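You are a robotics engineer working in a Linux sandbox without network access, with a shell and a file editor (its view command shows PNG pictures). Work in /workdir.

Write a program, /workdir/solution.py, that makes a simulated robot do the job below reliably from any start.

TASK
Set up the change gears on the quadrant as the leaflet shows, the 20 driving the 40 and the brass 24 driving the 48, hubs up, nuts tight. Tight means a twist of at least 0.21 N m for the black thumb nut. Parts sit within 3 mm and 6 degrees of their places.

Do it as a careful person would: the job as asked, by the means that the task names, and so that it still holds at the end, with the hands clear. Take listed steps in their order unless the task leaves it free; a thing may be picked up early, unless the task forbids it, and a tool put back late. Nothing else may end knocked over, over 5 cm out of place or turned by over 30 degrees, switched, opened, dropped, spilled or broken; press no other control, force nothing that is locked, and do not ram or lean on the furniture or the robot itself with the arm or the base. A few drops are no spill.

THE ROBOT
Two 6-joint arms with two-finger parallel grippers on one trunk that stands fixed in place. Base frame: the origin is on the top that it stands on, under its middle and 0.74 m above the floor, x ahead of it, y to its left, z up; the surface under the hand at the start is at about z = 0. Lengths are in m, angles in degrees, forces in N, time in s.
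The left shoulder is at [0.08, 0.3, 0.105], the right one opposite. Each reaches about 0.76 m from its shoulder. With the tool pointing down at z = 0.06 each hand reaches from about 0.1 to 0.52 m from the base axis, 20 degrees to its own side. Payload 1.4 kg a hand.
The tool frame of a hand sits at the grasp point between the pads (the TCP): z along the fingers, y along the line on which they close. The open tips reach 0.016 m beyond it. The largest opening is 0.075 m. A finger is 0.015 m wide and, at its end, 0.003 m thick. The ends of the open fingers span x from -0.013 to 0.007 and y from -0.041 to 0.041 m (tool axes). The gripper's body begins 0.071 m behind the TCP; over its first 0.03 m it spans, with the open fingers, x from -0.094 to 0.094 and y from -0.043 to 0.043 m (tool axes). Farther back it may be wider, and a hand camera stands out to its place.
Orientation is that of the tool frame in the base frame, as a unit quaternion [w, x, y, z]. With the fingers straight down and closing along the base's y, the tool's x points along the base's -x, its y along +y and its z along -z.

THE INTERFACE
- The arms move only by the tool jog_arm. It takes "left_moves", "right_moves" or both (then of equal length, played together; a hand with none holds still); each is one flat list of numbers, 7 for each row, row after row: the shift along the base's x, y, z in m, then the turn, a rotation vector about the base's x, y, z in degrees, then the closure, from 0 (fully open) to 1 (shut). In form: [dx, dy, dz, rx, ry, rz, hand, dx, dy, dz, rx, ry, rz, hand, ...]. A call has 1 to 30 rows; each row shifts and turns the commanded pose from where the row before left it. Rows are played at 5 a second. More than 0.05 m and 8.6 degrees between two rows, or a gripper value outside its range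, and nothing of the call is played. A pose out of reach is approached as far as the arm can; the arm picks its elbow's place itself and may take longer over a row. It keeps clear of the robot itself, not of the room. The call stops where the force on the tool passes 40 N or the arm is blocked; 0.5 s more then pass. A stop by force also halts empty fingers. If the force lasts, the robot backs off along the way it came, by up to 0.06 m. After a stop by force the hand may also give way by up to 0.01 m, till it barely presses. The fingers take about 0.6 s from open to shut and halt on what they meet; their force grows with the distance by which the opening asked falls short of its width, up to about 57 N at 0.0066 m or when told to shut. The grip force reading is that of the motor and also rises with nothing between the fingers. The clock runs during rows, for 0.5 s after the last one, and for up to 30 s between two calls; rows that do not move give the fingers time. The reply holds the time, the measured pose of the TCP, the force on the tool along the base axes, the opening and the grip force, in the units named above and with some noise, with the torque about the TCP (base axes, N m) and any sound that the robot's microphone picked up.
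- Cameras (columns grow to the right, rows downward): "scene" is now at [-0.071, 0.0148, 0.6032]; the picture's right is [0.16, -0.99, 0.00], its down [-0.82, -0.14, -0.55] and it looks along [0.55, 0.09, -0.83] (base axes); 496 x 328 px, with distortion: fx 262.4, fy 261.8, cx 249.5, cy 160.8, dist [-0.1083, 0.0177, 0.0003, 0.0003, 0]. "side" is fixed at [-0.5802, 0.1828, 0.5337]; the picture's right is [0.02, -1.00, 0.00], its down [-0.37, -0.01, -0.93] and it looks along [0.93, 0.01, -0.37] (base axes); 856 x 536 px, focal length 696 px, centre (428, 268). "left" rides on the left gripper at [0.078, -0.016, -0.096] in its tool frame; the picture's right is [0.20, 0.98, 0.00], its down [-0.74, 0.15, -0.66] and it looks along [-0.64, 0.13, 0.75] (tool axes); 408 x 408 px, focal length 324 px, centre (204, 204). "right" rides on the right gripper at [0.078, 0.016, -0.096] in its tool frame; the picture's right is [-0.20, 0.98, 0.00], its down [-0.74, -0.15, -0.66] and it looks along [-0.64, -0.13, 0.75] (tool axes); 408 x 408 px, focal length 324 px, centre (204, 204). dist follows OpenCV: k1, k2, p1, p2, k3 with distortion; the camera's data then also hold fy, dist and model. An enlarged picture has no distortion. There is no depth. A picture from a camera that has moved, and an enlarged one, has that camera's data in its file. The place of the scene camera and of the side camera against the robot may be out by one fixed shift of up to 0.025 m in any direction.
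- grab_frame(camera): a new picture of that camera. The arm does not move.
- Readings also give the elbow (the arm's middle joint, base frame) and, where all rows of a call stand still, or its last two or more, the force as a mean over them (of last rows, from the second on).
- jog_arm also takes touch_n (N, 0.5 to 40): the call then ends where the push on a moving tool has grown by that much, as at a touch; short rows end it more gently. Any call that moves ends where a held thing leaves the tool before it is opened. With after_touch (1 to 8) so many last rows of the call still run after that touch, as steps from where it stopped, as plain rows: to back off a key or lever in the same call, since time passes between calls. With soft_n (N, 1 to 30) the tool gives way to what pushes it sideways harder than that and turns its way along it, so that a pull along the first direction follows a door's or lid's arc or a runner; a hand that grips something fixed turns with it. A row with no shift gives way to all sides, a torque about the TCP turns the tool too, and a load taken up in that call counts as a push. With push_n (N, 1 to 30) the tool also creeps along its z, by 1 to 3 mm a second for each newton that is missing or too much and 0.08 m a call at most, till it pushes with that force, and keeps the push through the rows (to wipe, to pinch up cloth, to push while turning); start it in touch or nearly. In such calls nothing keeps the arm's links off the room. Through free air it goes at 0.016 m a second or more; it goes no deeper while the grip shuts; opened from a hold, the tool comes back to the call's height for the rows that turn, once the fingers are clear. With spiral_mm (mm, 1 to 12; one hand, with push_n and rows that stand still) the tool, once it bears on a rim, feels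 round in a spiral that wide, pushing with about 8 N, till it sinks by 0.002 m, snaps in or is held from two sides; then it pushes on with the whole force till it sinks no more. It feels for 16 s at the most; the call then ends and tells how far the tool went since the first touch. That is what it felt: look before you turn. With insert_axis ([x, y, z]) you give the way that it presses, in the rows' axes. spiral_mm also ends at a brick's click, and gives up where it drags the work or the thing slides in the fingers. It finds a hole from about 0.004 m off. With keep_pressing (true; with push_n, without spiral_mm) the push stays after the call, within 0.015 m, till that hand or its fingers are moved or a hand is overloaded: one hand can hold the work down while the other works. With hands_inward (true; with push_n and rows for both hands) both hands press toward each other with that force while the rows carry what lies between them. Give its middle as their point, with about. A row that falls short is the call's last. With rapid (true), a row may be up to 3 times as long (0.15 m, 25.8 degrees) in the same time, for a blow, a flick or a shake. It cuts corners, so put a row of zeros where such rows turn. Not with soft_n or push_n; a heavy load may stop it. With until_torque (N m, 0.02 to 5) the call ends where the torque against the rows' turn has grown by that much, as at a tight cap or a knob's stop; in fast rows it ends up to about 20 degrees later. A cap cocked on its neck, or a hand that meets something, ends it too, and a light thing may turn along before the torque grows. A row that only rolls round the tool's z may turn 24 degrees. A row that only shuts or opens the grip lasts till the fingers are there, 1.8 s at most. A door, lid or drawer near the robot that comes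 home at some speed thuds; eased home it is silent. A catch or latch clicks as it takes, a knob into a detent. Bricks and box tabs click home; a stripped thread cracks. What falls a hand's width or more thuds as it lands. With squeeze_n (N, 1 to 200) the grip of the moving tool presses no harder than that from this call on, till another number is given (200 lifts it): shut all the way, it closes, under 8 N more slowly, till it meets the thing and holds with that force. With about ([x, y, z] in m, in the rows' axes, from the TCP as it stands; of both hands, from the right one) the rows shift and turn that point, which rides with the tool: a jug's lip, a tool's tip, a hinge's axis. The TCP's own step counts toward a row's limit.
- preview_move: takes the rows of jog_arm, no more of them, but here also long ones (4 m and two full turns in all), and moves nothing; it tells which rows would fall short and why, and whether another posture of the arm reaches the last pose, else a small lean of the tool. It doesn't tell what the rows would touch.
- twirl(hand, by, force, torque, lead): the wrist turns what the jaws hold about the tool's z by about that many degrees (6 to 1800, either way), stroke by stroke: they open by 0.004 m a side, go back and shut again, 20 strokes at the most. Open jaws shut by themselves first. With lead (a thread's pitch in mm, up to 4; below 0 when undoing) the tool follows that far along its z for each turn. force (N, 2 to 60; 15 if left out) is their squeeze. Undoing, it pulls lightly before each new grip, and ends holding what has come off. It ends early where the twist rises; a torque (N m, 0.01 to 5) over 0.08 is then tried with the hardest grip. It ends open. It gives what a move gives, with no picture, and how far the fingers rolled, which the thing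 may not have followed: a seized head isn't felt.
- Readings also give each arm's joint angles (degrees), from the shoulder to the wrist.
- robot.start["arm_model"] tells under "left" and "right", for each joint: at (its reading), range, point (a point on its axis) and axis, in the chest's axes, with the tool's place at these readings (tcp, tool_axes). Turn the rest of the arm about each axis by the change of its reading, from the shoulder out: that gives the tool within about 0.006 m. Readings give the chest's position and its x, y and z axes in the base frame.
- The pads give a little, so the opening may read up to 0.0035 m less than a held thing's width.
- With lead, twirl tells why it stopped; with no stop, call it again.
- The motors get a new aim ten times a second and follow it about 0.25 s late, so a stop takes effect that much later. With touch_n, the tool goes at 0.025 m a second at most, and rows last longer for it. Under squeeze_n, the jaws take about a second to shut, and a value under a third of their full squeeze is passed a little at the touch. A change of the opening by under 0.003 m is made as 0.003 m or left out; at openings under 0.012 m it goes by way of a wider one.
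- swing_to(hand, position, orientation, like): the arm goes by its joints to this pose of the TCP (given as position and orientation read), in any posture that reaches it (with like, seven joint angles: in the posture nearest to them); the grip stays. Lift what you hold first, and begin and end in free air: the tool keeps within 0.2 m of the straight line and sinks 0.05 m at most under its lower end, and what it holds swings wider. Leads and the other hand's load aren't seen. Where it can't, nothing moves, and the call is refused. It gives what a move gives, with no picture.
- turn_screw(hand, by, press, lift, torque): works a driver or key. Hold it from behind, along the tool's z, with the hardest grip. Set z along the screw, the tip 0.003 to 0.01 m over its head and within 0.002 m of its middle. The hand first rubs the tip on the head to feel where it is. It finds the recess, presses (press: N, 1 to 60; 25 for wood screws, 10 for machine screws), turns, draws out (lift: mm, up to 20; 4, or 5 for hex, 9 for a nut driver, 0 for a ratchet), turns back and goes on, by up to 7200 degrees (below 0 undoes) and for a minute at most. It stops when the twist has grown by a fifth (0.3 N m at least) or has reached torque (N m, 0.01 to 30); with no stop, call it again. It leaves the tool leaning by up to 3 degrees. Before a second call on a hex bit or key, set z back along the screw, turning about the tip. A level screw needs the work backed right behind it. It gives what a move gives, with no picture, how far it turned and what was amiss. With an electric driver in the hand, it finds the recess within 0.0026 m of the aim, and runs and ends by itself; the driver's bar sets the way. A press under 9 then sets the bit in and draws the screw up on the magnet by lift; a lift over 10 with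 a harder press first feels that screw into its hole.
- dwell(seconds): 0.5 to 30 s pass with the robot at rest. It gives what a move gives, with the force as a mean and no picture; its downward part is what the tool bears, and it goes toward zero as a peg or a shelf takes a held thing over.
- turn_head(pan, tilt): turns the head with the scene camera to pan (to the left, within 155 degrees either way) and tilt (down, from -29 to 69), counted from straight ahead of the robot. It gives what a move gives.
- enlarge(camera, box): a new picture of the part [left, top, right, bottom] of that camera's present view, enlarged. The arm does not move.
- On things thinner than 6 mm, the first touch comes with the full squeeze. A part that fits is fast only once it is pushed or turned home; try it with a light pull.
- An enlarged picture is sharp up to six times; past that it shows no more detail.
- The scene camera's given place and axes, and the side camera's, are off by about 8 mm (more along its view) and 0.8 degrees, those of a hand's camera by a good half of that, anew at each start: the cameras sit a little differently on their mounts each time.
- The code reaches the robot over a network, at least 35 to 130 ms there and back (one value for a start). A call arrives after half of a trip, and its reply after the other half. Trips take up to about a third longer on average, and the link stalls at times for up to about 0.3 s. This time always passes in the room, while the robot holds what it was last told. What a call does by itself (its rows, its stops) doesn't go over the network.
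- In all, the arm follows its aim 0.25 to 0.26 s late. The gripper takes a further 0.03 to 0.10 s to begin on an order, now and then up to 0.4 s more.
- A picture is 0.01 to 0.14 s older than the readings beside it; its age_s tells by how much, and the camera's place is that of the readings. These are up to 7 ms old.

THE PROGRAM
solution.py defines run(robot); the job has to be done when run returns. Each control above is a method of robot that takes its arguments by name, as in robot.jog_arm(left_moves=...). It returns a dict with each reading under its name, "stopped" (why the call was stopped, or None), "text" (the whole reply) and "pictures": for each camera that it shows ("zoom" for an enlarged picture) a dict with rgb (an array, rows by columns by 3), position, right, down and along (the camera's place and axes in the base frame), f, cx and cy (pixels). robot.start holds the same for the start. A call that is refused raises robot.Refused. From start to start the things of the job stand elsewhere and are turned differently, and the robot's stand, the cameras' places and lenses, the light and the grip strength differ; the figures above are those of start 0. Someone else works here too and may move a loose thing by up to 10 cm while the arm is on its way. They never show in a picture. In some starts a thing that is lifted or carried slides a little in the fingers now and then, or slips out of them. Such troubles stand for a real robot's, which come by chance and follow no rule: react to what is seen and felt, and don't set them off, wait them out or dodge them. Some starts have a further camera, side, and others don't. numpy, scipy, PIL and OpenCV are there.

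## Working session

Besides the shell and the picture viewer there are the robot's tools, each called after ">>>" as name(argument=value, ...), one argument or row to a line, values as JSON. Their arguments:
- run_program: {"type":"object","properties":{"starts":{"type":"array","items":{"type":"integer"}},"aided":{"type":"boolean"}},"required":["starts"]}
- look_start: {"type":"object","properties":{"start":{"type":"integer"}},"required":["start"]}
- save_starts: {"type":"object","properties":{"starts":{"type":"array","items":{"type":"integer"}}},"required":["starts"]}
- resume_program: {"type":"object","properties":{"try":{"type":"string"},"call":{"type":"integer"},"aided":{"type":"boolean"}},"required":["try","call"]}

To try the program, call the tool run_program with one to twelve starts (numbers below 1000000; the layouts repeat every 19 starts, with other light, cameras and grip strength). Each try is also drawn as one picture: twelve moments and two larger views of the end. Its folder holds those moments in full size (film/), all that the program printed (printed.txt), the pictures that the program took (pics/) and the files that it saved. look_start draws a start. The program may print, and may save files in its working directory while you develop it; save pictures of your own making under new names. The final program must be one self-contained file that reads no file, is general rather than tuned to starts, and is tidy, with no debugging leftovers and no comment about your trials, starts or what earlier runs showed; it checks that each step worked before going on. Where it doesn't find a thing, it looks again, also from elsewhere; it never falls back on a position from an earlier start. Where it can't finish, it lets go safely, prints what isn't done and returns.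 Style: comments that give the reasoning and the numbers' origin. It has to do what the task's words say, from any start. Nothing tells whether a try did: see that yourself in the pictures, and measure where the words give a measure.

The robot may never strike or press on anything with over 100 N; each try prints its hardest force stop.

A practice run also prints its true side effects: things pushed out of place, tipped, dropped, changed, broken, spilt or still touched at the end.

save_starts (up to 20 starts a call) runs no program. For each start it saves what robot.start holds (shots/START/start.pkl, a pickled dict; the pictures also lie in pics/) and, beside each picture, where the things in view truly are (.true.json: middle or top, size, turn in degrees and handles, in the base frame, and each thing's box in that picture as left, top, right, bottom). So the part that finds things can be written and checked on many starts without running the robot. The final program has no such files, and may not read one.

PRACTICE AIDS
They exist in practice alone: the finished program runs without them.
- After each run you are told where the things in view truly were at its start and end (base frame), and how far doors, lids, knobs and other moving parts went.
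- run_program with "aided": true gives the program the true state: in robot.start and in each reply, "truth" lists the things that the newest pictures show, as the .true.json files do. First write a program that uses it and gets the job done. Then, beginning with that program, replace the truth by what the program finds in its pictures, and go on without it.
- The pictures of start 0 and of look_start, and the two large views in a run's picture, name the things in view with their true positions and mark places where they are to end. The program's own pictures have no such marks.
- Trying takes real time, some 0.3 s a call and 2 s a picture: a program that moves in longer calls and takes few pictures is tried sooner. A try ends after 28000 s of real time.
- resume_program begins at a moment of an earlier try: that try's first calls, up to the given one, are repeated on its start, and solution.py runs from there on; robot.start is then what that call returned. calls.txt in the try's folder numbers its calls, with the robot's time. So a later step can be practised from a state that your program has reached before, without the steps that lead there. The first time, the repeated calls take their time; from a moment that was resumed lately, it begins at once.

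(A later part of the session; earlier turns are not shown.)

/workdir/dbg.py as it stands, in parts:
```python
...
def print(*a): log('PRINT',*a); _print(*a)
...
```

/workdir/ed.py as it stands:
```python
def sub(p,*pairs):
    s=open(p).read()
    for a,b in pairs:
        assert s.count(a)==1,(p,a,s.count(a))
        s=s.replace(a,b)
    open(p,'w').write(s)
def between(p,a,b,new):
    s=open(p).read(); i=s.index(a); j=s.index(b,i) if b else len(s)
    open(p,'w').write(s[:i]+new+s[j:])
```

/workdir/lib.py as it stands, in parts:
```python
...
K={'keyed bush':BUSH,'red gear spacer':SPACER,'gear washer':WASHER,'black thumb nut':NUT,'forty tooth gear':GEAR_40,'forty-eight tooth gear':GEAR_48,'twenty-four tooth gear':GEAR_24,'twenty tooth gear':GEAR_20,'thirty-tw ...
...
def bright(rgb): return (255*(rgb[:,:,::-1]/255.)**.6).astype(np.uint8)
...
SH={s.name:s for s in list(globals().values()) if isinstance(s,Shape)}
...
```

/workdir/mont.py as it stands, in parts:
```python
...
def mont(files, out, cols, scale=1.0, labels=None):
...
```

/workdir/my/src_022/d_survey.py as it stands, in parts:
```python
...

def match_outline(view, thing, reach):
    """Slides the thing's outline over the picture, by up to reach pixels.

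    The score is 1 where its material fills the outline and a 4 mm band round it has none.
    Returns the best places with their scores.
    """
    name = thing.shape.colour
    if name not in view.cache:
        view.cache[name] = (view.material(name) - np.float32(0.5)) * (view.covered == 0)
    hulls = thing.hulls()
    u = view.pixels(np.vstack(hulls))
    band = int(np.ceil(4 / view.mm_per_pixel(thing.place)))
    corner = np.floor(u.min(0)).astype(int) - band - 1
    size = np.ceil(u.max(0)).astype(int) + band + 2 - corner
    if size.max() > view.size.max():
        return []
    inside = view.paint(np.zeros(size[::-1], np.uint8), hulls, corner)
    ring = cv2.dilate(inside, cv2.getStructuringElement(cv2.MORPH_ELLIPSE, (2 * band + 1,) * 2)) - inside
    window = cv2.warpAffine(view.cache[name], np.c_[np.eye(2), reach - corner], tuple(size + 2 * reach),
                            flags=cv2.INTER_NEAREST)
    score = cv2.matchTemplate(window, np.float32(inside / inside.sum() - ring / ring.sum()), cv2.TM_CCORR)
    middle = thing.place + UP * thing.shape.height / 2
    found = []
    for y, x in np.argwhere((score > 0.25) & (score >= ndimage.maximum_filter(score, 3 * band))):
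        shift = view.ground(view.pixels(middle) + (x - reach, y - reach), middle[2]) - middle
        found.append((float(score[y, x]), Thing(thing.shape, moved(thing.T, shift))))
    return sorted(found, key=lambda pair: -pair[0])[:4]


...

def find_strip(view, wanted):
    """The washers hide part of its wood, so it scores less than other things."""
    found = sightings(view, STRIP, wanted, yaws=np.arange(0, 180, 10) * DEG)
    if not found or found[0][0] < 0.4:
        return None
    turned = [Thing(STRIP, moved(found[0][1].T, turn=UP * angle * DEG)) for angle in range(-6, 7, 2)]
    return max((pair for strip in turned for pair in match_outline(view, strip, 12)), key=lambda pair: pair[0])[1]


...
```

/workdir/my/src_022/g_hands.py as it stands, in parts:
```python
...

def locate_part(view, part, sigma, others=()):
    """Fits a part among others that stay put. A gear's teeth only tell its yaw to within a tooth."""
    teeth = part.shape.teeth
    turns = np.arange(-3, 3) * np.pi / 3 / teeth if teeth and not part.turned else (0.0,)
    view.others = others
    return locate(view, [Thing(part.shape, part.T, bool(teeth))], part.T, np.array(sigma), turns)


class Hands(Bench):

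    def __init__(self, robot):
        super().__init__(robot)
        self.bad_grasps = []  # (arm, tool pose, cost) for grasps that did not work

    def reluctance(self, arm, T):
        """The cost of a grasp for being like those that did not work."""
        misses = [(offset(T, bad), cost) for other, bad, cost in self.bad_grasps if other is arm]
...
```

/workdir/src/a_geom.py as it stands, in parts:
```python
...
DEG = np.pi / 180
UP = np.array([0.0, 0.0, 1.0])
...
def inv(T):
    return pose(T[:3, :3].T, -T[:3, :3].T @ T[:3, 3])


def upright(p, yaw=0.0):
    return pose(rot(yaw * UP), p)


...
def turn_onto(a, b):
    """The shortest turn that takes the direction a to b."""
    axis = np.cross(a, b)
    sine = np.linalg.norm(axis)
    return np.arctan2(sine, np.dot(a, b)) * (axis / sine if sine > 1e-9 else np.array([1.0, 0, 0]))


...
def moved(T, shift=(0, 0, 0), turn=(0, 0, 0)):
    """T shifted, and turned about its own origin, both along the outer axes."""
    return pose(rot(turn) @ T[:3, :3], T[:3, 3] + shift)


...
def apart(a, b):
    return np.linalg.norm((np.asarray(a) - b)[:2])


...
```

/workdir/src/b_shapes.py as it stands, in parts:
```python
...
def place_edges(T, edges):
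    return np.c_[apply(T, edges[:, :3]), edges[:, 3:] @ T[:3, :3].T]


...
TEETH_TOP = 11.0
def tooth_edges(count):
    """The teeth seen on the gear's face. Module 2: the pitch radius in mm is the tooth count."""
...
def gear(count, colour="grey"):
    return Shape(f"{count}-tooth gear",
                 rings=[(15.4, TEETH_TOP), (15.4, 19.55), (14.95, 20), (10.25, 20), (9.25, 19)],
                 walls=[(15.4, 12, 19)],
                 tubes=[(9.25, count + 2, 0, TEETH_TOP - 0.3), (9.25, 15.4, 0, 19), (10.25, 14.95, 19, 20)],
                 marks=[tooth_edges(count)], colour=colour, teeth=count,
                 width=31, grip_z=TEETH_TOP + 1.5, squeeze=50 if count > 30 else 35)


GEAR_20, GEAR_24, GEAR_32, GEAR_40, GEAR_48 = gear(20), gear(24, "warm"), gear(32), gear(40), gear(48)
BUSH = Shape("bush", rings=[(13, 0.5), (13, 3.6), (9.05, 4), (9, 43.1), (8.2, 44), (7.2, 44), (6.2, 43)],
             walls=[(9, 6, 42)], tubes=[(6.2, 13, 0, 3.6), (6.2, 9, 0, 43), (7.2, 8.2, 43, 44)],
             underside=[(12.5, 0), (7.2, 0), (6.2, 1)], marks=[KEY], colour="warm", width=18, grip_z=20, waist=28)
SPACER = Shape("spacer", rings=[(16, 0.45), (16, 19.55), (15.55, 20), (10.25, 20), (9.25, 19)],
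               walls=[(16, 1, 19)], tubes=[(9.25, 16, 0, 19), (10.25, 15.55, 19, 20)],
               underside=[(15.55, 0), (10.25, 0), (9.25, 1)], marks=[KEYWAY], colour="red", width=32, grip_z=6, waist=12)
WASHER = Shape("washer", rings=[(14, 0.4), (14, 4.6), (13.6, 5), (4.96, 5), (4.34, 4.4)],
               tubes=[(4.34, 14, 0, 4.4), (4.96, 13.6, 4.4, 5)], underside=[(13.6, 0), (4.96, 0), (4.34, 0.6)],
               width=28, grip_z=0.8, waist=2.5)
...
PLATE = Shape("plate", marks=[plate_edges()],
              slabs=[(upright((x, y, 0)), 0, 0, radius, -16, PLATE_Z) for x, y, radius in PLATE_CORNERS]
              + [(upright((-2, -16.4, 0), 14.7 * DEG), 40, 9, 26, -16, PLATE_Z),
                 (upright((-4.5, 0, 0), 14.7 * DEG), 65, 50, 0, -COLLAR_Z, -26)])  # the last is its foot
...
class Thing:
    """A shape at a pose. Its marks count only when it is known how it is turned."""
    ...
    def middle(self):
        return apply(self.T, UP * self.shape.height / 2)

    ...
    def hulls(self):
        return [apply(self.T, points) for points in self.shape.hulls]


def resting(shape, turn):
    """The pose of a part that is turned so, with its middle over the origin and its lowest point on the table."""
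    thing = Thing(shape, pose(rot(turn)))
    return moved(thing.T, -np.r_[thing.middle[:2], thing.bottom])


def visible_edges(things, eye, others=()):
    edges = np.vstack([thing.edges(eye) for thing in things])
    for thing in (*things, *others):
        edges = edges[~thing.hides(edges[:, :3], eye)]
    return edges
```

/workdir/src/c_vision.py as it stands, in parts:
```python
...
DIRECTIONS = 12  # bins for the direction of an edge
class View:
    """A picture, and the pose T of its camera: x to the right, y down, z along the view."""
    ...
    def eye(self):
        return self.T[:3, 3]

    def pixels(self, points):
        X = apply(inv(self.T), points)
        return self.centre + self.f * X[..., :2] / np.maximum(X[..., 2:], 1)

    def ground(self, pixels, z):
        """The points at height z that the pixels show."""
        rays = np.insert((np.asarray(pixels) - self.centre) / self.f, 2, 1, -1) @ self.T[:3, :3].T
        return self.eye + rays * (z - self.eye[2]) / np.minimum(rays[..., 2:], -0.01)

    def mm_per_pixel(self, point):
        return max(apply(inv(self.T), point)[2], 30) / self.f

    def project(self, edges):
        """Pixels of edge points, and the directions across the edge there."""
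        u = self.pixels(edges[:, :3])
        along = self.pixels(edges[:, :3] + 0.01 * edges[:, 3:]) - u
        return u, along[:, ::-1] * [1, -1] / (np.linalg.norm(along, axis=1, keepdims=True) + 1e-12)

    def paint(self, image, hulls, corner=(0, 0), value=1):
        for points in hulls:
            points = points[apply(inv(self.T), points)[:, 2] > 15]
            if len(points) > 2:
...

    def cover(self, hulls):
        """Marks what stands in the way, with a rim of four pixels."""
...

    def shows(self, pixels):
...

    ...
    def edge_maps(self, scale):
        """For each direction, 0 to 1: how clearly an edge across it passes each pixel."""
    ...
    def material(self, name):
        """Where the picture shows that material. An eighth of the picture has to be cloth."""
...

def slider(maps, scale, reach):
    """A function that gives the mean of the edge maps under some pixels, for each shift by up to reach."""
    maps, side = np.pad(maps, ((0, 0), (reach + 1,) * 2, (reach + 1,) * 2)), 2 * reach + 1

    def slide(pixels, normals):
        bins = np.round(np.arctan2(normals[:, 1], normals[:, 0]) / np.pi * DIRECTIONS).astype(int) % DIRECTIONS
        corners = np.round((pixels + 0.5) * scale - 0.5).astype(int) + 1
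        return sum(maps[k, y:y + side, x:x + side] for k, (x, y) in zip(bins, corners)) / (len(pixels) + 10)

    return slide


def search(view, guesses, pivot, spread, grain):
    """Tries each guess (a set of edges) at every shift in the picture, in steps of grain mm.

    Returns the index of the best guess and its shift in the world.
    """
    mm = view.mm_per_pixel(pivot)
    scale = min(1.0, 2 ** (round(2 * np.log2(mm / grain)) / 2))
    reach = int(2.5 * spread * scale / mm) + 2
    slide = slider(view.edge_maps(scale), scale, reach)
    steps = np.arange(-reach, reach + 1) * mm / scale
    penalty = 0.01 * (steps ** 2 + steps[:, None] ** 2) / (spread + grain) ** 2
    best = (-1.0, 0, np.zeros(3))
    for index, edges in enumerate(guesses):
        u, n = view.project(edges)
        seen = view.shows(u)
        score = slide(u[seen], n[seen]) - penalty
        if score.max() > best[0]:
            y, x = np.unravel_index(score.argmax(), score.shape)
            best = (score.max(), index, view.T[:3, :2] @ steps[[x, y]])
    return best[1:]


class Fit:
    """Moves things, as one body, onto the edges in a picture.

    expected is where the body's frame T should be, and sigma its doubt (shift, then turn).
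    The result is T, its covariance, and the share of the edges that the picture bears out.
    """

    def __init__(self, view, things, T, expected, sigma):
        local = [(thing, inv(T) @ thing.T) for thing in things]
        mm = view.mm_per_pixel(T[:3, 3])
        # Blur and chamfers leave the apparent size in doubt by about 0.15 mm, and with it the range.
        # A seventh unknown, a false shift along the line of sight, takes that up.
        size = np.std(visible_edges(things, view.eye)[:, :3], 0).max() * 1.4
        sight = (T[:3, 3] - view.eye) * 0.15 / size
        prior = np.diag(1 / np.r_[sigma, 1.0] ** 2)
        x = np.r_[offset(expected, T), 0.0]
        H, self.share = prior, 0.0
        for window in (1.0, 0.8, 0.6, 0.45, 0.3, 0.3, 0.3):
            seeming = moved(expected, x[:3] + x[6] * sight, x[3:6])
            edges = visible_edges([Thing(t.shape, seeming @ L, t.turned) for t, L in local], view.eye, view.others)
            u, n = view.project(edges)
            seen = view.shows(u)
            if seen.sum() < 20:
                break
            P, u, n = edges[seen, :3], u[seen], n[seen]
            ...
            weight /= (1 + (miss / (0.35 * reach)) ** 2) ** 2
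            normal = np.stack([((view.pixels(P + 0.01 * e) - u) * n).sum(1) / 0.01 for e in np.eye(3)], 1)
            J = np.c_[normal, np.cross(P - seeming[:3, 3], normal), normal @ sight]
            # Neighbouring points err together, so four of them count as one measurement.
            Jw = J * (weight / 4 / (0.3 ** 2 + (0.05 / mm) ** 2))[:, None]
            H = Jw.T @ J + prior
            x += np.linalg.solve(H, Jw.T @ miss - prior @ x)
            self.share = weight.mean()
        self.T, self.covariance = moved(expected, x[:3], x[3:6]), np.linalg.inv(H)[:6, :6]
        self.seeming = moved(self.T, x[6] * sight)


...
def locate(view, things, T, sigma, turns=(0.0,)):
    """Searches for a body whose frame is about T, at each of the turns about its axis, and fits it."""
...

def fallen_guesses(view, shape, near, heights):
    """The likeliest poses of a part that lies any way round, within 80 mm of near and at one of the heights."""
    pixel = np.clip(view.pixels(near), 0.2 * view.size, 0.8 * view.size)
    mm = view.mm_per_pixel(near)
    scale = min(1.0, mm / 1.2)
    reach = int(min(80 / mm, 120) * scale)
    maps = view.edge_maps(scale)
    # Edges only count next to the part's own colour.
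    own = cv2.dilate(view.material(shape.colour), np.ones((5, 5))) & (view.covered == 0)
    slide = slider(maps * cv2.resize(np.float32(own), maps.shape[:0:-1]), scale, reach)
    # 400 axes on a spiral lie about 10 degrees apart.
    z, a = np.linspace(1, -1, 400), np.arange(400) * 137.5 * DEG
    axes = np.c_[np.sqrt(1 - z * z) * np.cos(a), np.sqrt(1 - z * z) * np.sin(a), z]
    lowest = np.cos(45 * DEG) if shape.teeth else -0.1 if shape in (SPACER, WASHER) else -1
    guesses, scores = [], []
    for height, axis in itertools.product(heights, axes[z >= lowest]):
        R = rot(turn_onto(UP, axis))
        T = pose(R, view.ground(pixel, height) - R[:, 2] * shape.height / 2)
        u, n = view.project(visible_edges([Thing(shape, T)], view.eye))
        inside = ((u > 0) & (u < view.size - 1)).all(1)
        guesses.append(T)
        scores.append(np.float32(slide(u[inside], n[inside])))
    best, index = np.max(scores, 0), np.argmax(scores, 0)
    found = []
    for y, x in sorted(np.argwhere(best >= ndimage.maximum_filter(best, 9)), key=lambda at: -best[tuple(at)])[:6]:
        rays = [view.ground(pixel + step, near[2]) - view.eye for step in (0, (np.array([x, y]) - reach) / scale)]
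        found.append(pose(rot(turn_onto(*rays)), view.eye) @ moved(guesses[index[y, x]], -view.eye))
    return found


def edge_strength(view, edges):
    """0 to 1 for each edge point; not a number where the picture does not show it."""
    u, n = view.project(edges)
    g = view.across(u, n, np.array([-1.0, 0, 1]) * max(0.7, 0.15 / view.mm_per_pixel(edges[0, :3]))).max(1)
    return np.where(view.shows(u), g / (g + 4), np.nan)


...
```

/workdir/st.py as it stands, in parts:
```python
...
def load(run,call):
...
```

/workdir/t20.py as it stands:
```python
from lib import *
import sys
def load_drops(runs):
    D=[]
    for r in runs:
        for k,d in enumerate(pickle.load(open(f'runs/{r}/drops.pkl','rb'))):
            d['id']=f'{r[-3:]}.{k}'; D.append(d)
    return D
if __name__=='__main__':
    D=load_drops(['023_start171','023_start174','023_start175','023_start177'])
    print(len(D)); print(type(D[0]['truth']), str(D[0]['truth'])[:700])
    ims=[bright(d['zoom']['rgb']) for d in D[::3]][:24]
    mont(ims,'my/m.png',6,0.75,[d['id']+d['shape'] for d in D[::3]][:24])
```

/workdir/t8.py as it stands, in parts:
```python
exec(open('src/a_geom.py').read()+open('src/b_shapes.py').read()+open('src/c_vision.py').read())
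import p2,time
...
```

```bash
cd /workdir; cat > t22.py <<'E'
from t20 import *
import sys
from multiprocessing import Pool
D=load_drops(['023_start171','023_start174','023_start175','023_start177'])
def offs(run):
    d=next(d for d in D if d['id'].startswith(run)); o=[]
    for n,T,_ in d['known']:
        c=[1000*np.array(t['centre']) for t in d['truth'] if K.get(t['name']) is SH[n]]
        if c:
            m=Thing(SH[n],T).middle; o.append(m-min(c,key=lambda p:apart(p,m)))
    return np.median(o,0)
OFF={r:offs(r) for r in ('171','174','175','177')}
def mk(d,which):
    v=View(d[which],d['T']); v.cover(d['fingers']); return v
def fitp(view,shape,T,doubt,tilt,others,teeth=False):
    view.others=others
    if teeth: return locate_part(view,Thing(shape,T),(doubt,)*3+(tilt,)*3,others)
    return locate(view,[Thing(shape,T)],T,np.array((doubt,)*3+(tilt,)*3))
def one(i):
    d=D[i]; shape=SH[d['shape']]; known=[Thing(SH[a],b,c) for a,b,c in d['known']]
    near=np.r_[d['at'][:2],30]; wide=mk(d,'wide'); zoom=mk(d,'zoom')
    true=[(1000*np.array(t['centre'])+OFF[d['id'][:3]],t['tilt']) for t in d['truth'] if K.get(t['name']) is shape]
    t0=time.time(); G=fallen_guesses(wide,shape,near,(12,45,78)); t1=time.time()
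    out=[]
    for T in G:
        f=fitp(wide,shape,T,8,0.12,known); th=Thing(shape,f.T); s2=None
        if zoom.shows(zoom.pixels(np.vstack(th.hulls()))).mean()>0.7:
            g=fitp(zoom,shape,f.T,5,0.08,known,True); s2=round(g.share,2); th=Thing(shape,g.T)
        ray=th.middle-wide.eye; ray/=np.linalg.norm(ray)
        m=min(true,key=lambda p:np.linalg.norm(np.cross(p[0]-th.middle,ray))) if true else (np.zeros(3),0)
        out.append(dict(s1=round(f.share,2),s2=s2,side=np.linalg.norm(np.cross(m[0]-th.middle,ray)),rng=(th.middle-m[0])@ray,tilt=np.arccos(th.T[2,2])/DEG,ttilt=m[1],T=th.T,bottom=th.bottom))
    vis=[(round(apart(p,near)),t) for p,t in true if np.abs(wide.pixels(p)-wide.pixels(near)).max()<100 and wide.shows(wide.pixels(p[None]))[0]]
    return i,out,vis,t1-t0,time.time()-t1
if __name__=='__main__':
    idx=[i for i,d in enumerate(D) if d['truth']][int(sys.argv[1])::int(sys.argv[2])]
    R=Pool(2).map(one,idx); pickle.dump(R,open('my/fall.pkl','wb'))
    for i,out,vis,a,b in R:
        f=lambda o:'%s%.2f/%s'%('*' if o['side']<7 else '',o['s1'],o['s2'] or '')+('(%d,%d/%d)'%(o['rng'],o['tilt'],o['ttilt']) if o['side']<7 else '')
        print(D[i]['id'],D[i]['shape'][:3],vis,' '.join(map(f,out)).replace('0.','.'))
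    print(np.mean([r[3] for r in R]),np.mean([r[4] for r in R]))
E
export OMP_NUM_THREADS=1; time python3 t22.py 0 3
```

```text
171.0 nut [] .91/.87 .40/.25 .79/.86 .28/.22 .00/ .35/
171.3 was [(24, 180)] *.53/.41(2,3/180) .41/ .45/.39 .00/ .50/ .00/
171.6 spa [] .13/ .13/ .14/ .14/ .13/ .14/
171.9 nut [(4, 0)] .43/.32 *.56/.53(-7,0/0) .00/.46 *.40/.34(-8,66/0) .46/ .00/
171.12 24- [(3, 0)] *.38/.18(42,18/0) *.37/.18(37,19/0) .36/.11 *.48/.17(43,41/0) .02/ .02/
171.15 spa [(13, 0), (57, 90)] *.43/.28(15,27/0) *.30/(4,75/90) *.32/(8,76/90) .47/.2 .22/.12 .18/
171.18 20- [(4, 0)] .47/.18 *.37/.23(30,9/0) .42/ .49/ .63/ .62/
171.21 was [] .69/.36 .00/ .00/ .52/.29 .68/ .73/
171.24 was [(89, 0)] .51/.37 .72/.29 .00/ .36/ .47/.31 .35/.19
171.27 nut [(3, 0)] .49/ .49/ .29/ .28/ *.63/.61(-6,1/0) .32/
171.30 bus [(38, 0)] *.58/.44(34,6/0) .33/.33 .45/.5 .20/.21 .26/ .29/
171.33 40- [(6, 0)] .22/ .24/ .40/ *.36/.1(53,12/0) .37/.16 .25/
171.36 48- [(17, 0)] *.30/(8,25/0) .33/ .41/ .28/ .27/ .36/
174.1 bus [(42, 93)] .55/ .44/.21 *.33/(-11,108/93) .23/.3 .41/ .45/
174.4 nut [] .60/ .28/ .41/ .33/.25 .29/.59 .33/
174.7 bus [(2, 0)] .23/ .20/ .40/ .24/ .29/ .39/
174.10 20- [(6, 10)] *.52/.49(-4,11/10) *.26/.11(34,35/10) .49/.21 .15/ .39/.23 *.30/.24(-10,14/10)
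174.13 was [(15, 173)] .26/ .44/ .44/ .32/.55 .42/.24 *.56/.45(5,6/173)
174.16 was [(13, 174), (17, 0)] *.37/.23(20,30/0) .47/ .33/.24 *.50/.51(3,5/174) .30/ .39/.22
174.19 24- [(1, 4)] .00/ .27/.14 .38/.15 .41/.13 *.48/.21(38,50/4) .29/.18
174.22 bus [(95, 96)] .35/.25 .27/.18 .44/ .21/ .38/.28 .21/
174.25 48- [(39, 15)] .54/ *.32/(21,25/15) .52/ *.23/(24,23/15) .18/ .35/
174.28 40- [] .20/.11 .24/.09 .28/ .17/.07 .19/ .23/
175.0 nut [] .28/.17 .32/.51 .28/.5 .24/.54 .37/ .24/.54
175.3 was [(28, 161)] *.69/.36(-2,27/161) .52/.36 .37/.26 .50/.31 .23/ .48/
175.6 bus [] .28/ .18/ .24/ .21/ .14/ .01/
175.9 bus [] .29/ .14/ .23/ .19/ .12/ .02/
175.12 was [(45, 161), (1, 0)] *.63/.39(1,51/161) *.58/.53(0,0/0) .59/ .47/ .47/.3 .00/
175.15 nut [(2, 0)] .57/ .44/ .48/ .33/.27 .25/.2 .39/
175.18 bus [(1, 0)] *.28/.33(23,4/0) .38/.27 .29/.17 .17/.12 .22/.13 .20/.15
175.21 was [(63, 161), (75, 180)] .52/ *.56/(2,62/161) *.69/.62(-4,0/180) .00/ .51/.32 .38/
175.24 20- [(32, 180)] .39/ *.26/.14(39,16/180) .64/.16 .22/ .58/.22 .40/
175.27 spa [(93, 90)] *.39/(-38,92/90) *.39/(-39,92/90) .33/ *.37/(-41,93/90) .22/ .39/
177.2 was [(59, 0)] *.65/.56(-3,0/0) .48/ .47/.26 .00/ .09/ .44/
177.5 was [(12, 173)] .57/ .58/ *.35/.21(25,49/173) .00/ .39/ .60/.4
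177.8 spa [(4, 11)] *.52/.36(-7,8/11) .23/.14 .29/.13 .33/.1 .25/.16 .22/.16
177.11 20- [] .37/.11 .27/ .27/ .22/.09 .27/ .48/
177.14 nut [(1, 0)] *.60/.6(-7,0/0) .20/ .32/ .16/ .32/ .32/
177.17 nut [(31, 161)] .46/ .00/ .30/ .00/ .00/ .30/.1
177.20 24- [] *.23/(24,14/180) .27/ .28/ .23/ .43/ .36/
177.23 nut [(72, 161), (42, 180)] .52/.41 .50/.31 .34/.2 *.32/.27(71,20/161) *.35/.25(23,13/180) .25/
177.26 bus [] .36/ .13/ .35/ .16/ *.31/(-62,20/0) *.33/(-59,19/0)
177.29 was [(1, 0), (48, 172)] .49/.25 .27/ .24/ .00/ .53/.32 .49/.34
177.32 bus [(3, 2)] *.37/(21,6/2) .40/ .26/ .23/ .00/ .25/
177.35 spa [(14, 13)] .31/.14 .49/.14 *.44/.41(-2,12/13) .38/.17 .16/.08 .21/.15
177.38 bus [(76, 96)] .23/ *.31/(22,92/96) .16/ .43/ .16/ .08/
177.41 40- [(18, 23)] .24/ *.35/.39(0,22/23) *.35/.37(1,22/23) .17/ .24/.15 .28/.15
177.44 48- [(12, 72)] .25/ .62/.15 .33/.1 .31/ .25/ .28/
1.5999419738849003 1.548792615532875
real	1m19.906s
user	2m26.153s
sys	0m3.231s
```

```bash
cd /workdir; cat > t23.py <<'E'
from t22 import *
def cases():
    C=[]
    for i,d in enumerate(D):
        if not d['truth']: continue
        z=mk(d,'zoom'); run=d['id'][:3]
        first=next(e for e in D if e['id'].startswith(run))
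        for t in d['truth']:
            shape=K.get(t['name'])
            if shape is None or shape is GEAR_32: continue
            p=1000*np.array(t['centre'])+OFF[run]
            if any(SH[a] is shape and apart(T[:3,3],p)<8 for a,T,_ in d['known']): continue
            r=min(shape.radius,25) if shape is not BUSH else 20
            if not z.shows(z.pixels(p+r*np.array([[1,0,0],[-1,0,0],[0,1,0],[0,-1,0]]))).all(): continue
            if shape.teeth and t['tilt']>45: continue
            # not buried under later drops
            if any(u is not t and K.get(u['name']) and apart(u['centre'],t['centre'])*1000<K[u['name']].radius+r*0.7 and u['centre'][2]>t['centre'][2] for u in d['truth']): continue
            C.append((i,shape.name,p,t['tilt']))
    return C
def spiral(n):
    z, a = np.linspace(1, -1, n), np.arange(n) * 137.5 * DEG
    return np.c_[np.sqrt(1 - z * z) * np.cos(a), np.sqrt(1 - z * z) * np.sin(a), z]
def tumbled(view,wide,shape,middle,others,W=0.5,grain=0.9):
    mm=view.mm_per_pixel(middle); scale=min(1,mm/grain); reach=int(9/grain)
    slide=slider(view.edge_maps(scale),scale,reach)
    lowest=np.cos(45*DEG) if shape.teeth else -0.1 if shape in (SPACER,WASHER) else -1
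    axes=spiral(400); pixel=view.pixels(middle); trials=[]
    own=(wide.material(shape.colour)-np.float32(.5))*(wide.covered==0)
    k=view.f*scale/wide.f
    own=cv2.warpAffine(own,np.c_[k*np.eye(2),(view.centre+.5)*scale-.5-k*wide.centre+reach+60],tuple((view.size*scale+2*reach+120).astype(int)))
    for axis in axes[axes[:,2]>=lowest]:
        rest=resting(shape,turn_onto(UP,axis)); h=Thing(shape,rest).middle[2]
        local=None
        for level in (0,10,20,31,40,50,60,70):
            T=moved(rest,view.ground(pixel,level+h)-UP*h); th=Thing(shape,T)
            if local is None: local=place_edges(inv(T),visible_edges([th],view.eye)[::2])
            u,n=view.project(place_edges(T,local)); ok=((u>0)&(u<view.size-1)).all(1)
            s=slide(u[ok],n[ok])+np.zeros((2*reach+1,)*2)
            if W:
                hs=[(view.pixels(p)+.5)*scale-.5 for p in th.hulls()]; a=np.vstack(hs); c=np.floor(a.min(0)).astype(int)-5; size=np.ceil(a.max(0)).astype(int)+6-c
                inside=np.zeros(size[::-1],np.uint8)
                for p in hs: cv2.fillConvexPoly(inside,cv2.convexHull(np.round(8*(p-c)).astype(np.int32)),1,shift=3)
                ring=cv2.dilate(inside,np.ones((7,7)))-inside
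                win=cv2.warpAffine(own,np.c_[np.eye(2),-c-60.],tuple(size+2*reach),flags=cv2.INTER_NEAREST)
                s=s+W*cv2.matchTemplate(win,np.float32(inside/inside.sum()-ring/ring.sum()),cv2.TM_CCORR)
            y,x=np.unravel_index(s.argmax(),s.shape)
            trials.append((s.max(),moved(T,view.T[:3,:2]@(np.array([x,y])-reach)/scale*view.mm_per_pixel(th.middle))))
    picks=[]
    for s,T in sorted(trials,key=lambda p:-p[0]):
        if len(picks)<5 and all(T[:3,2]@P[:3,2]<np.cos(18*DEG) or abs(T[2,3]-P[2,3])>16 for P in picks): picks.append(T)
    return picks
def one(c):
    i,name,p,tilt=c; d=D[i]; shape=SH[name]; known=[Thing(SH[a],b,c) for a,b,c in d['known']]
    wide=mk(d,'wide'); zoom=mk(d,'zoom'); rng=np.random.default_rng(i)
    for t in known:
        if t.shape.colour==shape.colour and t.shape is not PLATE: wide.cover(t.hulls())
    t0=time.time(); G=tumbled(zoom,wide,shape,p+rng.normal(0,2.5,3),known,W=WW); t1=time.time(); out=[]
    for T in G:
        f=fitp(zoom,shape,T,4,0.08,known,True); th=Thing(shape,f.T,bool(shape.teeth))
        wide.cache.pop(shape.colour,None); m=match_outline(wide,th,3)
        n=zoom.shows(zoom.pixels(visible_edges([th],zoom.eye,known)[:,:3])).sum()
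        tl=np.arccos(th.T[2,2])/DEG; dt=abs(tl-tilt) if shape not in (WASHER,SPACER) else min(abs(tl-tilt),abs(180-tl-tilt))
        out.append(dict(share=f.share,n=n,fill=m[0][0] if m else 0,ok=dt<9 and np.linalg.norm(th.middle-p)<13,err=np.linalg.norm(th.middle-p),tilt=tl,T=th.T,bottom=th.bottom))
    return c,out,t1-t0,time.time()-t1
if __name__=='__main__':
    WW=float(sys.argv[3]); C=cases(); print(len(C)); C=C[int(sys.argv[1])::int(sys.argv[2])]
    R=Pool(2).map(one,C); pickle.dump(R,open('my/fall.pkl','wb'))
    print('first ok',sum(r[1][0]['ok'] for r in R),'any',sum(any(o['ok'] for o in r[1]) for r in R),'of',len(R))
    for nm,key in dict(share=lambda o:o['share'],sup=lambda o:(o['share']-.2)*o['n'],sf=lambda o:o['share']+.5*o['fill'],supf=lambda o:(o['share']+.5*o['fill']-.4)*o['n']).items():
        print(nm,sum(max(r[1],key=key)['ok'] for r in R),end=' ')
    print(np.mean([r[2] for r in R]),np.mean([r[3] for r in R]))
    for (i,name,p,tilt),out,a,b in R:
        if not max(out,key=lambda o:o['share']+.5*o['fill'])['ok']: print(D[i]['id'],name[:3],tilt,' '.join('%s%.2f/%.2f(%d,%d)'%('*'*int(o['ok']),o['share'],o['fill'],o['err'],o['tilt']) for o in out).replace('0.','.'))
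E
export OMP_NUM_THREADS=1; time python3 t23.py 0 3 0.5; python3 t23.py 0 3 0 | head -3
```

```text
125
first ok 34 any 38 of 42
share 38 sup 38 sf 38 supf 38 2.2771465494519187 0.9654914140701294
177.8 was 173 .22/.64(26,61) .29/.63(16,6) .27/.63(31,34) .15/.65(2,75) .17/.65(30,58)
177.15 nut 161 .21/.50(25,96) .26/.49(10,95) .38/.38(2,49) .24/.29(27,49) .22/.35(38,49)
177.21 nut 180 .26/.45(11,90) .22/.32(37,92) .18/.31(62,86) .25/.40(6,67) .15/.00(17,111)
177.24 nut 164 .28/.00(26,93) .23/.51(7,76) .21/.00(44,79) .15/.00(14,93) .17/.00(28,50)
125
first ok 27 any 35 of 42
share 35 sup 35 sf 35 supf 35 0.999476188705081 0.9273310332071214
real	1m13.210s
user	2m14.933s
sys	0m0.922s
```

```bash
cd /workdir; cat > t24.py <<'E'
from t23 import *
C=[c for c in cases() if c[1]=='nut' and c[3]>20 or c[1]=='bush' and c[3]>50 or D[c[0]]['id']=='177.8']
ims=[];L=[]
for i,name,p,tilt in C[:18]:
    z=mk(D[i],'zoom'); u=z.pixels(p); r=85
    im=cv2.warpAffine(bright(z.rgb),np.array([[1.8,0,-1.8*(u[0]-r)],[0,1.8,-1.8*(u[1]-r)]]),(306,306),flags=cv2.INTER_CUBIC); ims.append(im); L.append(f"{D[i]['id']} {name} {tilt}")
mont(ims,'my/m.png',6,1,L)
E
python3 t24.py
```

```text
(no output)
```

View /workdir/my/m.png

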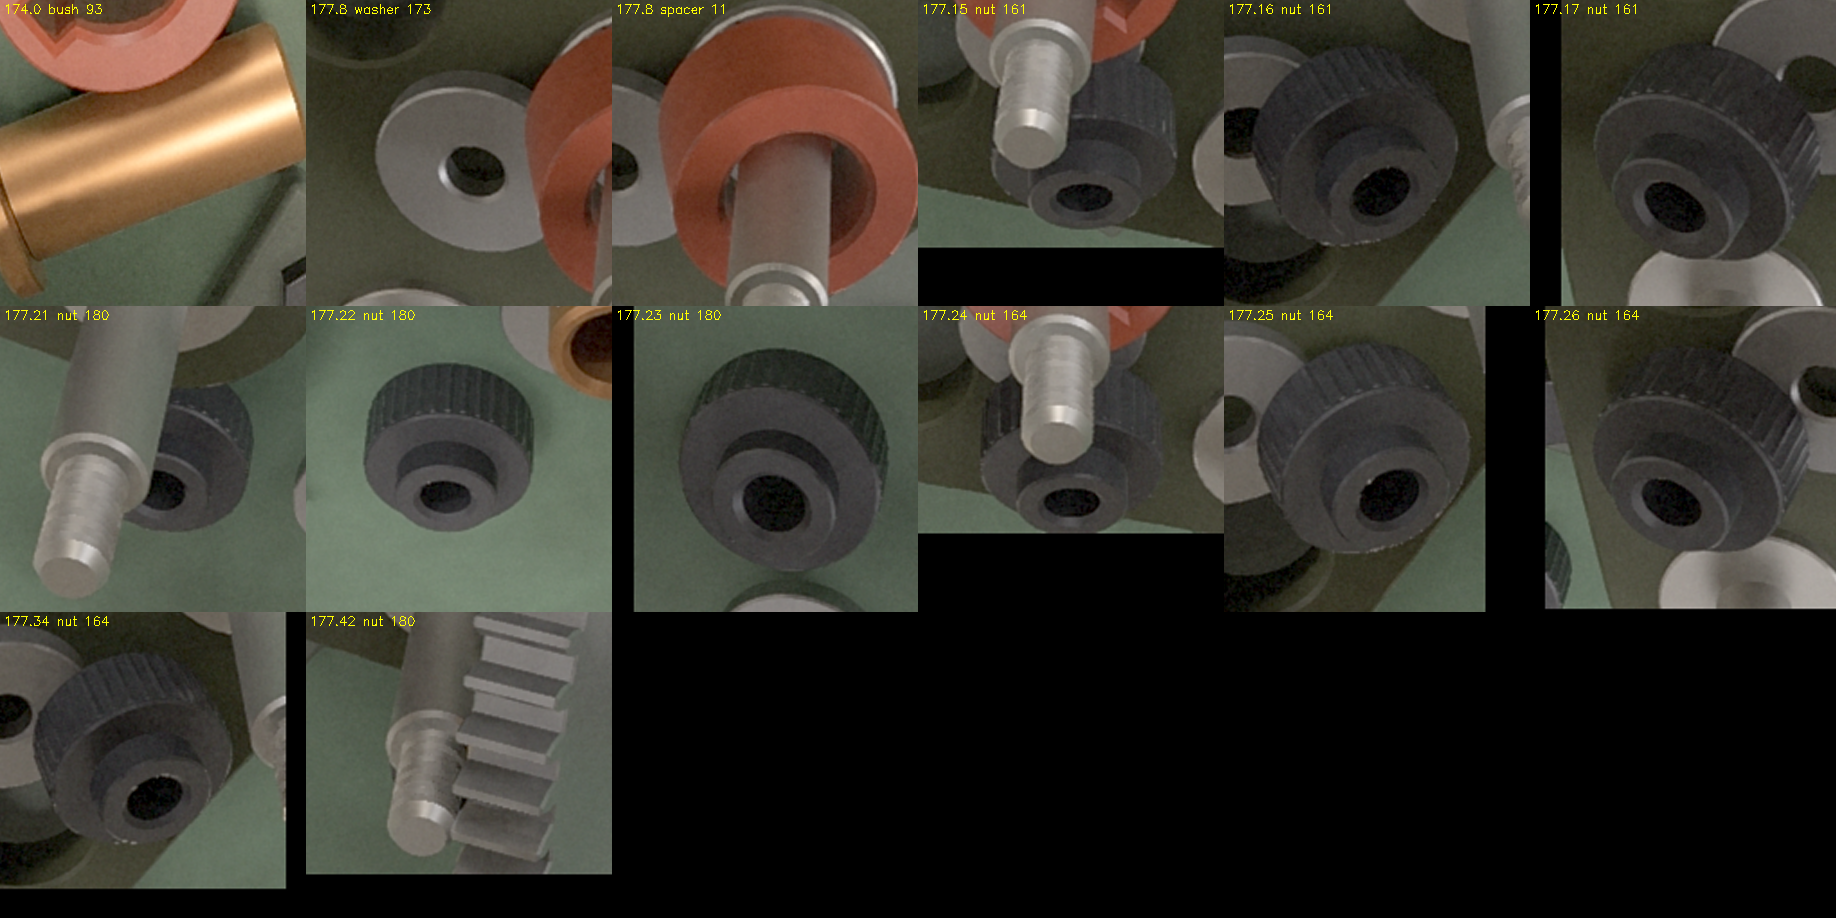

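```bash
cd /workdir; export OMP_NUM_THREADS=1; python3 t23.py 0 1 0.5; python3 - <<'E'
import pickle,numpy as np
R=pickle.load(open('/workdir/my/fall.pkl','rb'))
for nm in sorted({r[0][1] for r in R}):
    print(nm,' '.join('%s%.2f/%.2f'%('' if o['ok'] else '!',o['share'],o['fill']) for o in [max(r[1],key=lambda o:o['share']) for r in R if r[0][1]==nm]).replace('0.','.'))
E
```

```text
125
first ok 96 any 115 of 125
share 112 sup 113 sf 112 supf 114 2.1793599243164063 0.9699971790313721
174.8 bus 0 .20/.60(18,156) .39/.56(33,6) *.32/.55(7,4) .36/.62(42,154) .24/.53(16,38)
174.13 was 173 .30/.41(30,33) .22/.40(26,42) .30/.42(27,5) .27/.39(22,50) .27/.43(31,6)
174.20 was 0 .37/.60(7,72) .40/.58(3,105) .32/.61(19,66) .28/.58(13,37) *.35/.61(7,3)
177.6 was 173 .16/.00(11,72) .45/.00(29,74) .26/.00(25,69) .15/.37(29,65) .00/.00(13,85)
177.8 was 173 .22/.64(26,61) .29/.63(16,6) .27/.63(31,34) .15/.65(2,75) .17/.65(30,58)
177.15 nut 161 .21/.50(25,96) .26/.49(10,95) .38/.38(2,49) .24/.29(27,49) .22/.35(38,49)
177.21 nut 180 .26/.45(11,90) .22/.32(37,92) .18/.31(62,86) .25/.40(6,67) .15/.00(17,111)
177.22 was 0 .34/.46(17,88) .27/.52(44,88) .49/.44(17,89) .20/.56(74,90) .20/.59(47,88)
177.23 nut 180 *.39/.77(6,179) .42/.77(3,2) .29/.73(17,152) .25/.78(4,28) .23/.79(4,17)
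177.24 nut 164 .28/.00(26,93) .23/.51(7,76) .21/.00(44,79) .15/.00(14,93) .17/.00(28,50)
177.31 was 0 .20/.57(19,68) .23/.51(23,37) .24/.52(26,34) .19/.51(20,49) .18/.55(20,51)
177.34 was 0 .20/.53(27,82) .23/.41(22,71) .21/.53(25,99) .20/.40(26,50) .22/.48(35,18)
177.42 nut 180 .25/.00(13,99) .25/.00(11,58) .17/.00(12,34) .29/.00(47,90) .19/.00(37,143)
20-tooth gear .56/.51 .43/.45 .61/.54 .62/.39 .49/.64 .44/.48 .39/.43
24-tooth gear .60/.80 .63/.77 .50/.79 .44/.75 .46/.76 .57/.74
40-tooth gear .35/.75 .59/.77 .51/.67 .47/.74
48-tooth gear .57/.86 .53/.88 .61/.84
bush .45/.81 .33/.63 !.39/.56 .35/.71 .60/.73 .54/.82 .30/.78
nut .55/.57 .55/.67 .46/.46 .51/.42 .51/.48 .56/.34 .66/.27 .42/.44 .55/.45 .50/.51 .60/.83 .54/.87 .61/.72 .45/.45 .41/.58 .41/.87 .51/.76 .51/.49 .54/.83 .56/.58 .59/.90 !.38/.38 .39/.60 .39/.46 !.26/.45 .47/.79 !.42/.77 !.28/.00 .43/.68 .42/.48 .33/.59 !.29/.00
spacer .64/.83 .63/.85 .64/.82 .59/.87 .51/.79 .53/.84 .44/.85 .32/.81 .56/.82 .38/.86 .42/.78 .50/.82 .36/.85 .54/.78 .48/.82
washer .56/.93 .60/.87 .63/.90 !.30/.41 .49/.73 .63/.61 .54/.33 .48/.70 .50/.55 .50/.72 .60/.52 .54/.73 .34/.58 !.40/.58 .45/.67 .45/.70 .52/.76 .47/.49 .46/.29 .51/.51 .43/.52 .55/.44 .49/.51 .45/.60 .49/.52 .59/.48 .67/.89 .62/.82 .51/.60 .65/.90 .59/.92 .56/.88 .43/.31 .56/.66 .62/.72 !.45/.00 .31/.72 !.29/.63 .59/.91 !.49/.44 .57/.86 .60/.86 .47/.56 .56/.50 .58/.87 !.24/.52 .48/.69 !.23/.41 .61/.80 .44/.77 .20/.43
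```

```bash
cd /workdir; cat > /tmp/e2.py <<'E'
from ed import *
between('src/c_vision.py','def fallen_guesses(','def edge_strength(','')
sub('src/c_vision.py',
('''def slider(maps, scale, reach):
    """A function that gives the mean of the edge maps under some pixels, for each shift by up to reach."""
    maps, side = np.pad(maps, ((0, 0), (reach + 1,) * 2, (reach + 1,) * 2)), 2 * reach + 1

    def slide(pixels, normals):
        bins = np.round(np.arctan2(normals[:, 1], normals[:, 0]) / np.pi * DIRECTIONS).astype(int) % DIRECTIONS
        corners = np.round((pixels + 0.5) * scale - 0.5).astype(int) + 1
        return sum(maps[k, y:y + side, x:x + side] for k, (x, y) in zip(bins, corners)) / (len(pixels) + 10)

    return slide
''','''def slider(view, scale, reach):
    """A function that tells how well the scaled picture bears out some edges, at each shift by up to reach."""
    maps, side = np.pad(view.edge_maps(scale), ((0, 0), (reach + 1,) * 2, (reach + 1,) * 2)), 2 * reach + 1

    def slide(edges):
        u, n = view.project(edges)
        seen = view.shows(u)
        bins = np.round(np.arctan2(n[seen, 1], n[seen, 0]) / np.pi * DIRECTIONS).astype(int) % DIRECTIONS
        corners = np.round((u[seen] + 0.5) * scale - 0.5).astype(int) + 1
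        return sum(maps[k, y:y + side, x:x + side] for k, (x, y) in zip(bins, corners)) / (seen.sum() + 10)

    return slide
'''),
('slider(view.edge_maps(scale), scale, reach)\n    steps','slider(view, scale, reach)\n    steps'),
('''        u, n = view.project(edges)
        seen = view.shows(u)
        score = slide(u[seen], n[seen]) - penalty
''','''        score = slide(edges) - penalty
'''),
('''        self.T, self.covariance = moved''','''            self.count = len(weight)
        self.T, self.covariance = moved'''),
('H, self.share = prior, 0.0','H, self.share, self.count = prior, 0.0, 0'),
('''    The result is T, its covariance, and the share of the edges that the picture bears out.''',
 '''    The result is T, its covariance, the count of edge points in view, and the share that the picture bears out.'''),
('''def edge_strength(''','''def locate_part(view, part, sigma, others=()):
    """Fits a part among others that stay put. A gear's teeth only tell its yaw to within a tooth."""
    teeth = part.shape.teeth
    turns = np.arange(-3, 3) * np.pi / 3 / teeth if teeth and not part.turned else (0.0,)
    view.others = others
    return locate(view, [Thing(part.shape, part.T, bool(teeth))], part.T, np.array(sigma), turns)


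def edge_strength('''))
between('src/g_hands.py','def locate_part(','class Hands','')

between('src/d_survey.py','def match_outline(','def find_strip(','''def outline_scores(view, thing, reach):
    """Slides the thing's outline over the picture, by up to reach pixels either way.

    The score is 1 where its material fills the outline and a 4 mm band round it has none.
    """
    name = thing.shape.colour
    if name not in view.cache:
        view.cache[name] = (view.material(name) - np.float32(0.5)) * (view.covered == 0)
    hulls = thing.hulls()
    u = view.pixels(np.vstack(hulls))
    band = int(np.ceil(4 / view.mm_per_pixel(thing.place)))
    corner = np.floor(u.min(0)).astype(int) - band - 1
    size = np.ceil(u.max(0)).astype(int) + band + 2 - corner
    if size.max() > view.size.max():
        return np.zeros((2 * reach + 1,) * 2)
    inside = view.paint(np.zeros(size[::-1], np.uint8), hulls, corner)
    ring = cv2.dilate(inside, cv2.getStructuringElement(cv2.MORPH_ELLIPSE, (2 * band + 1,) * 2)) - inside
    window = cv2.warpAffine(view.cache[name], np.c_[np.eye(2), reach - corner], tuple(size + 2 * reach),
                            flags=cv2.INTER_NEAREST)
    return cv2.matchTemplate(window, np.float32(inside / inside.sum() - ring / ring.sum()), cv2.TM_CCORR)


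def match_outline(view, thing, reach):
    """The best places for the thing within reach pixels, with their scores."""
    score, middle = outline_scores(view, thing, reach), thing.middle
    peaks = score >= ndimage.maximum_filter(score, 3 * int(np.ceil(4 / view.mm_per_pixel(middle))))
    found = []
    for y, x in np.argwhere(peaks & (score > 0.25)):
        shift = view.ground(view.pixels(middle) + (x - reach, y - reach), middle[2]) - middle
        found.append((float(score[y, x]), Thing(thing.shape, moved(thing.T, shift))))
    return sorted(found, key=lambda pair: -pair[0])[:4]


def sightings(view, shape, wanted, z=0.0, yaws=(0.0,), tilt=0.0):
    """Scored things of that shape at height z, best first, from wherever wanted(place, give) holds."""
    # Over a step of 7 degrees the outline changes little.
    step = int(0.12 * view.f)
    mask = view.material(shape.colour) * (view.covered == 0)
    rest = Thing(shape, resting(shape, (0, tilt, 0)))
    found = []
    for x, y in itertools.product(*[range(step // 2, side, step) for side in view.size]):
        place = view.ground((x, y), z + rest.middle[2]) * [1, 1, 0] + UP * z
        near = mask[max(y - step, 0):y + step, max(x - step, 0):x + step]
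        if near.sum() < 30 or not wanted(place, 2 * step * view.mm_per_pixel(place)):
            continue
        for yaw in yaws:
            for _, thing in match_outline(view, Thing(shape, upright(place, yaw) @ rest.T), step // 2 + 2):
                found += match_outline(view, thing, step // 6)[:1]
    return sorted([pair for pair in found if wanted(pair[1].place, 0)], key=lambda pair: -pair[0])


def fallen_sightings(view, shape, wanted, z=0.0):
    """Like sightings(). Only a bush's outline changes much when it falls over."""
    lying = sightings(view, shape, wanted, z, np.arange(0, 360, 20) * DEG, 95 * DEG) if shape is BUSH else []
    return sorted(sightings(view, shape, wanted, z) + lying, key=lambda pair: -pair[0])


''')
open('src/d_survey.py','a').write('''

def tumbled_guesses(wide, view, shape, middle):
    """The likeliest poses of a part that is about on the line of sight to middle, any way round.

    They are judged by the outline in the wide view, and by the edges in the enlarged view.
    """
    scale, reach = wide.f / view.f, int(9 / wide.mm_per_pixel(middle))
    slide = slider(view, scale, reach)
    # 400 axes on a spiral lie about 10 degrees apart. Spacers and washers are the same at both ends.
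    z, a = np.linspace(1, -1, 400), np.arange(400) * 137.5 * DEG
    axes = np.c_[np.sqrt(1 - z * z) * np.cos(a), np.sqrt(1 - z * z) * np.sin(a), z]
    trials = []
    for axis in axes[np.abs(z) > 0.7 if shape.teeth else z > -0.1 if shape in (SPACER, WASHER) else z > -2]:
        rest = Thing(shape, resting(shape, turn_onto(UP, axis)))
        things = [Thing(shape, moved(rest.T, view.ground(view.pixels(middle), level + rest.middle[2]) - rest.middle))
                  for level in range(0, 71, 10)]
        edges = place_edges(inv(things[0].T), visible_edges(things[:1], view.eye)[::2])
        for thing in things:
            score = slide(place_edges(thing.T, edges)) + 0.5 * outline_scores(wide, thing, reach)
            y, x = np.unravel_index(score.argmax(), score.shape)
            shift = view.T[:3, :2] @ (x - reach, y - reach) * wide.mm_per_pixel(thing.middle)
            trials.append((score[y, x], moved(thing.T, shift)))
    guesses = []
    for _, T in sorted(trials, key=lambda pair: -pair[0]):
        if len(guesses) < 5 and all(T[:3, 2] @ G[:3, 2] < np.cos(18 * DEG) or abs(T[2, 3] - G[2, 3]) > 16 for G in guesses):
            guesses.append(T)
    return guesses


def locate_tumbled(wide, view, rough, others):
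    """The fit of a part that may lie any way round and at any height near the rough one, or None."""
    shape, options = rough.shape, []
    for T in [rough.T, *tumbled_guesses(wide, view, shape, rough.middle)]:
        fit = locate_part(view, Thing(shape, T), (4, 4, 4, 0.08, 0.08, 0.08), others)
        # A true fit rates 0.6 to 1.1. Of two that rate alike, the one that explains more edges is right.
        rating = fit.share + 0.5 * outline_scores(wide, Thing(shape, fit.T), 3).max()
        if fit.share > 0.3 and rating > 0.6 and Thing(shape, fit.T).bottom > -12:
            options.append(((rating - 0.4) * fit.count, fit))
    return max(options, key=lambda pair: pair[0], default=(0, None))[1]
''')
sub('src/b_shapes.py',
('''                 walls=[(15.4, 12, 19)],''','''                 underside=[(10.25, 0), (9.25, 1)], walls=[(15.4, 12, 19)],'''),
('''                 marks=[tooth_edges(count)], colour''','''                 marks=[tooth_edges(count, z) for z in (0.25, TEETH_TOP - 0.25)[1:]], colour'''))
E
python3 /tmp/e2.py; git status 2>/dev/null | head -1; grep -n "tooth_edges" -A0 src/*.py
```

```text
src/b_shapes.py:65:def tooth_edges(count):
--
src/b_shapes.py:81:                 marks=[tooth_edges(count, z) for z in (0.25, TEETH_TOP - 0.25)[1:]], colour=colour, teeth=count,
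```

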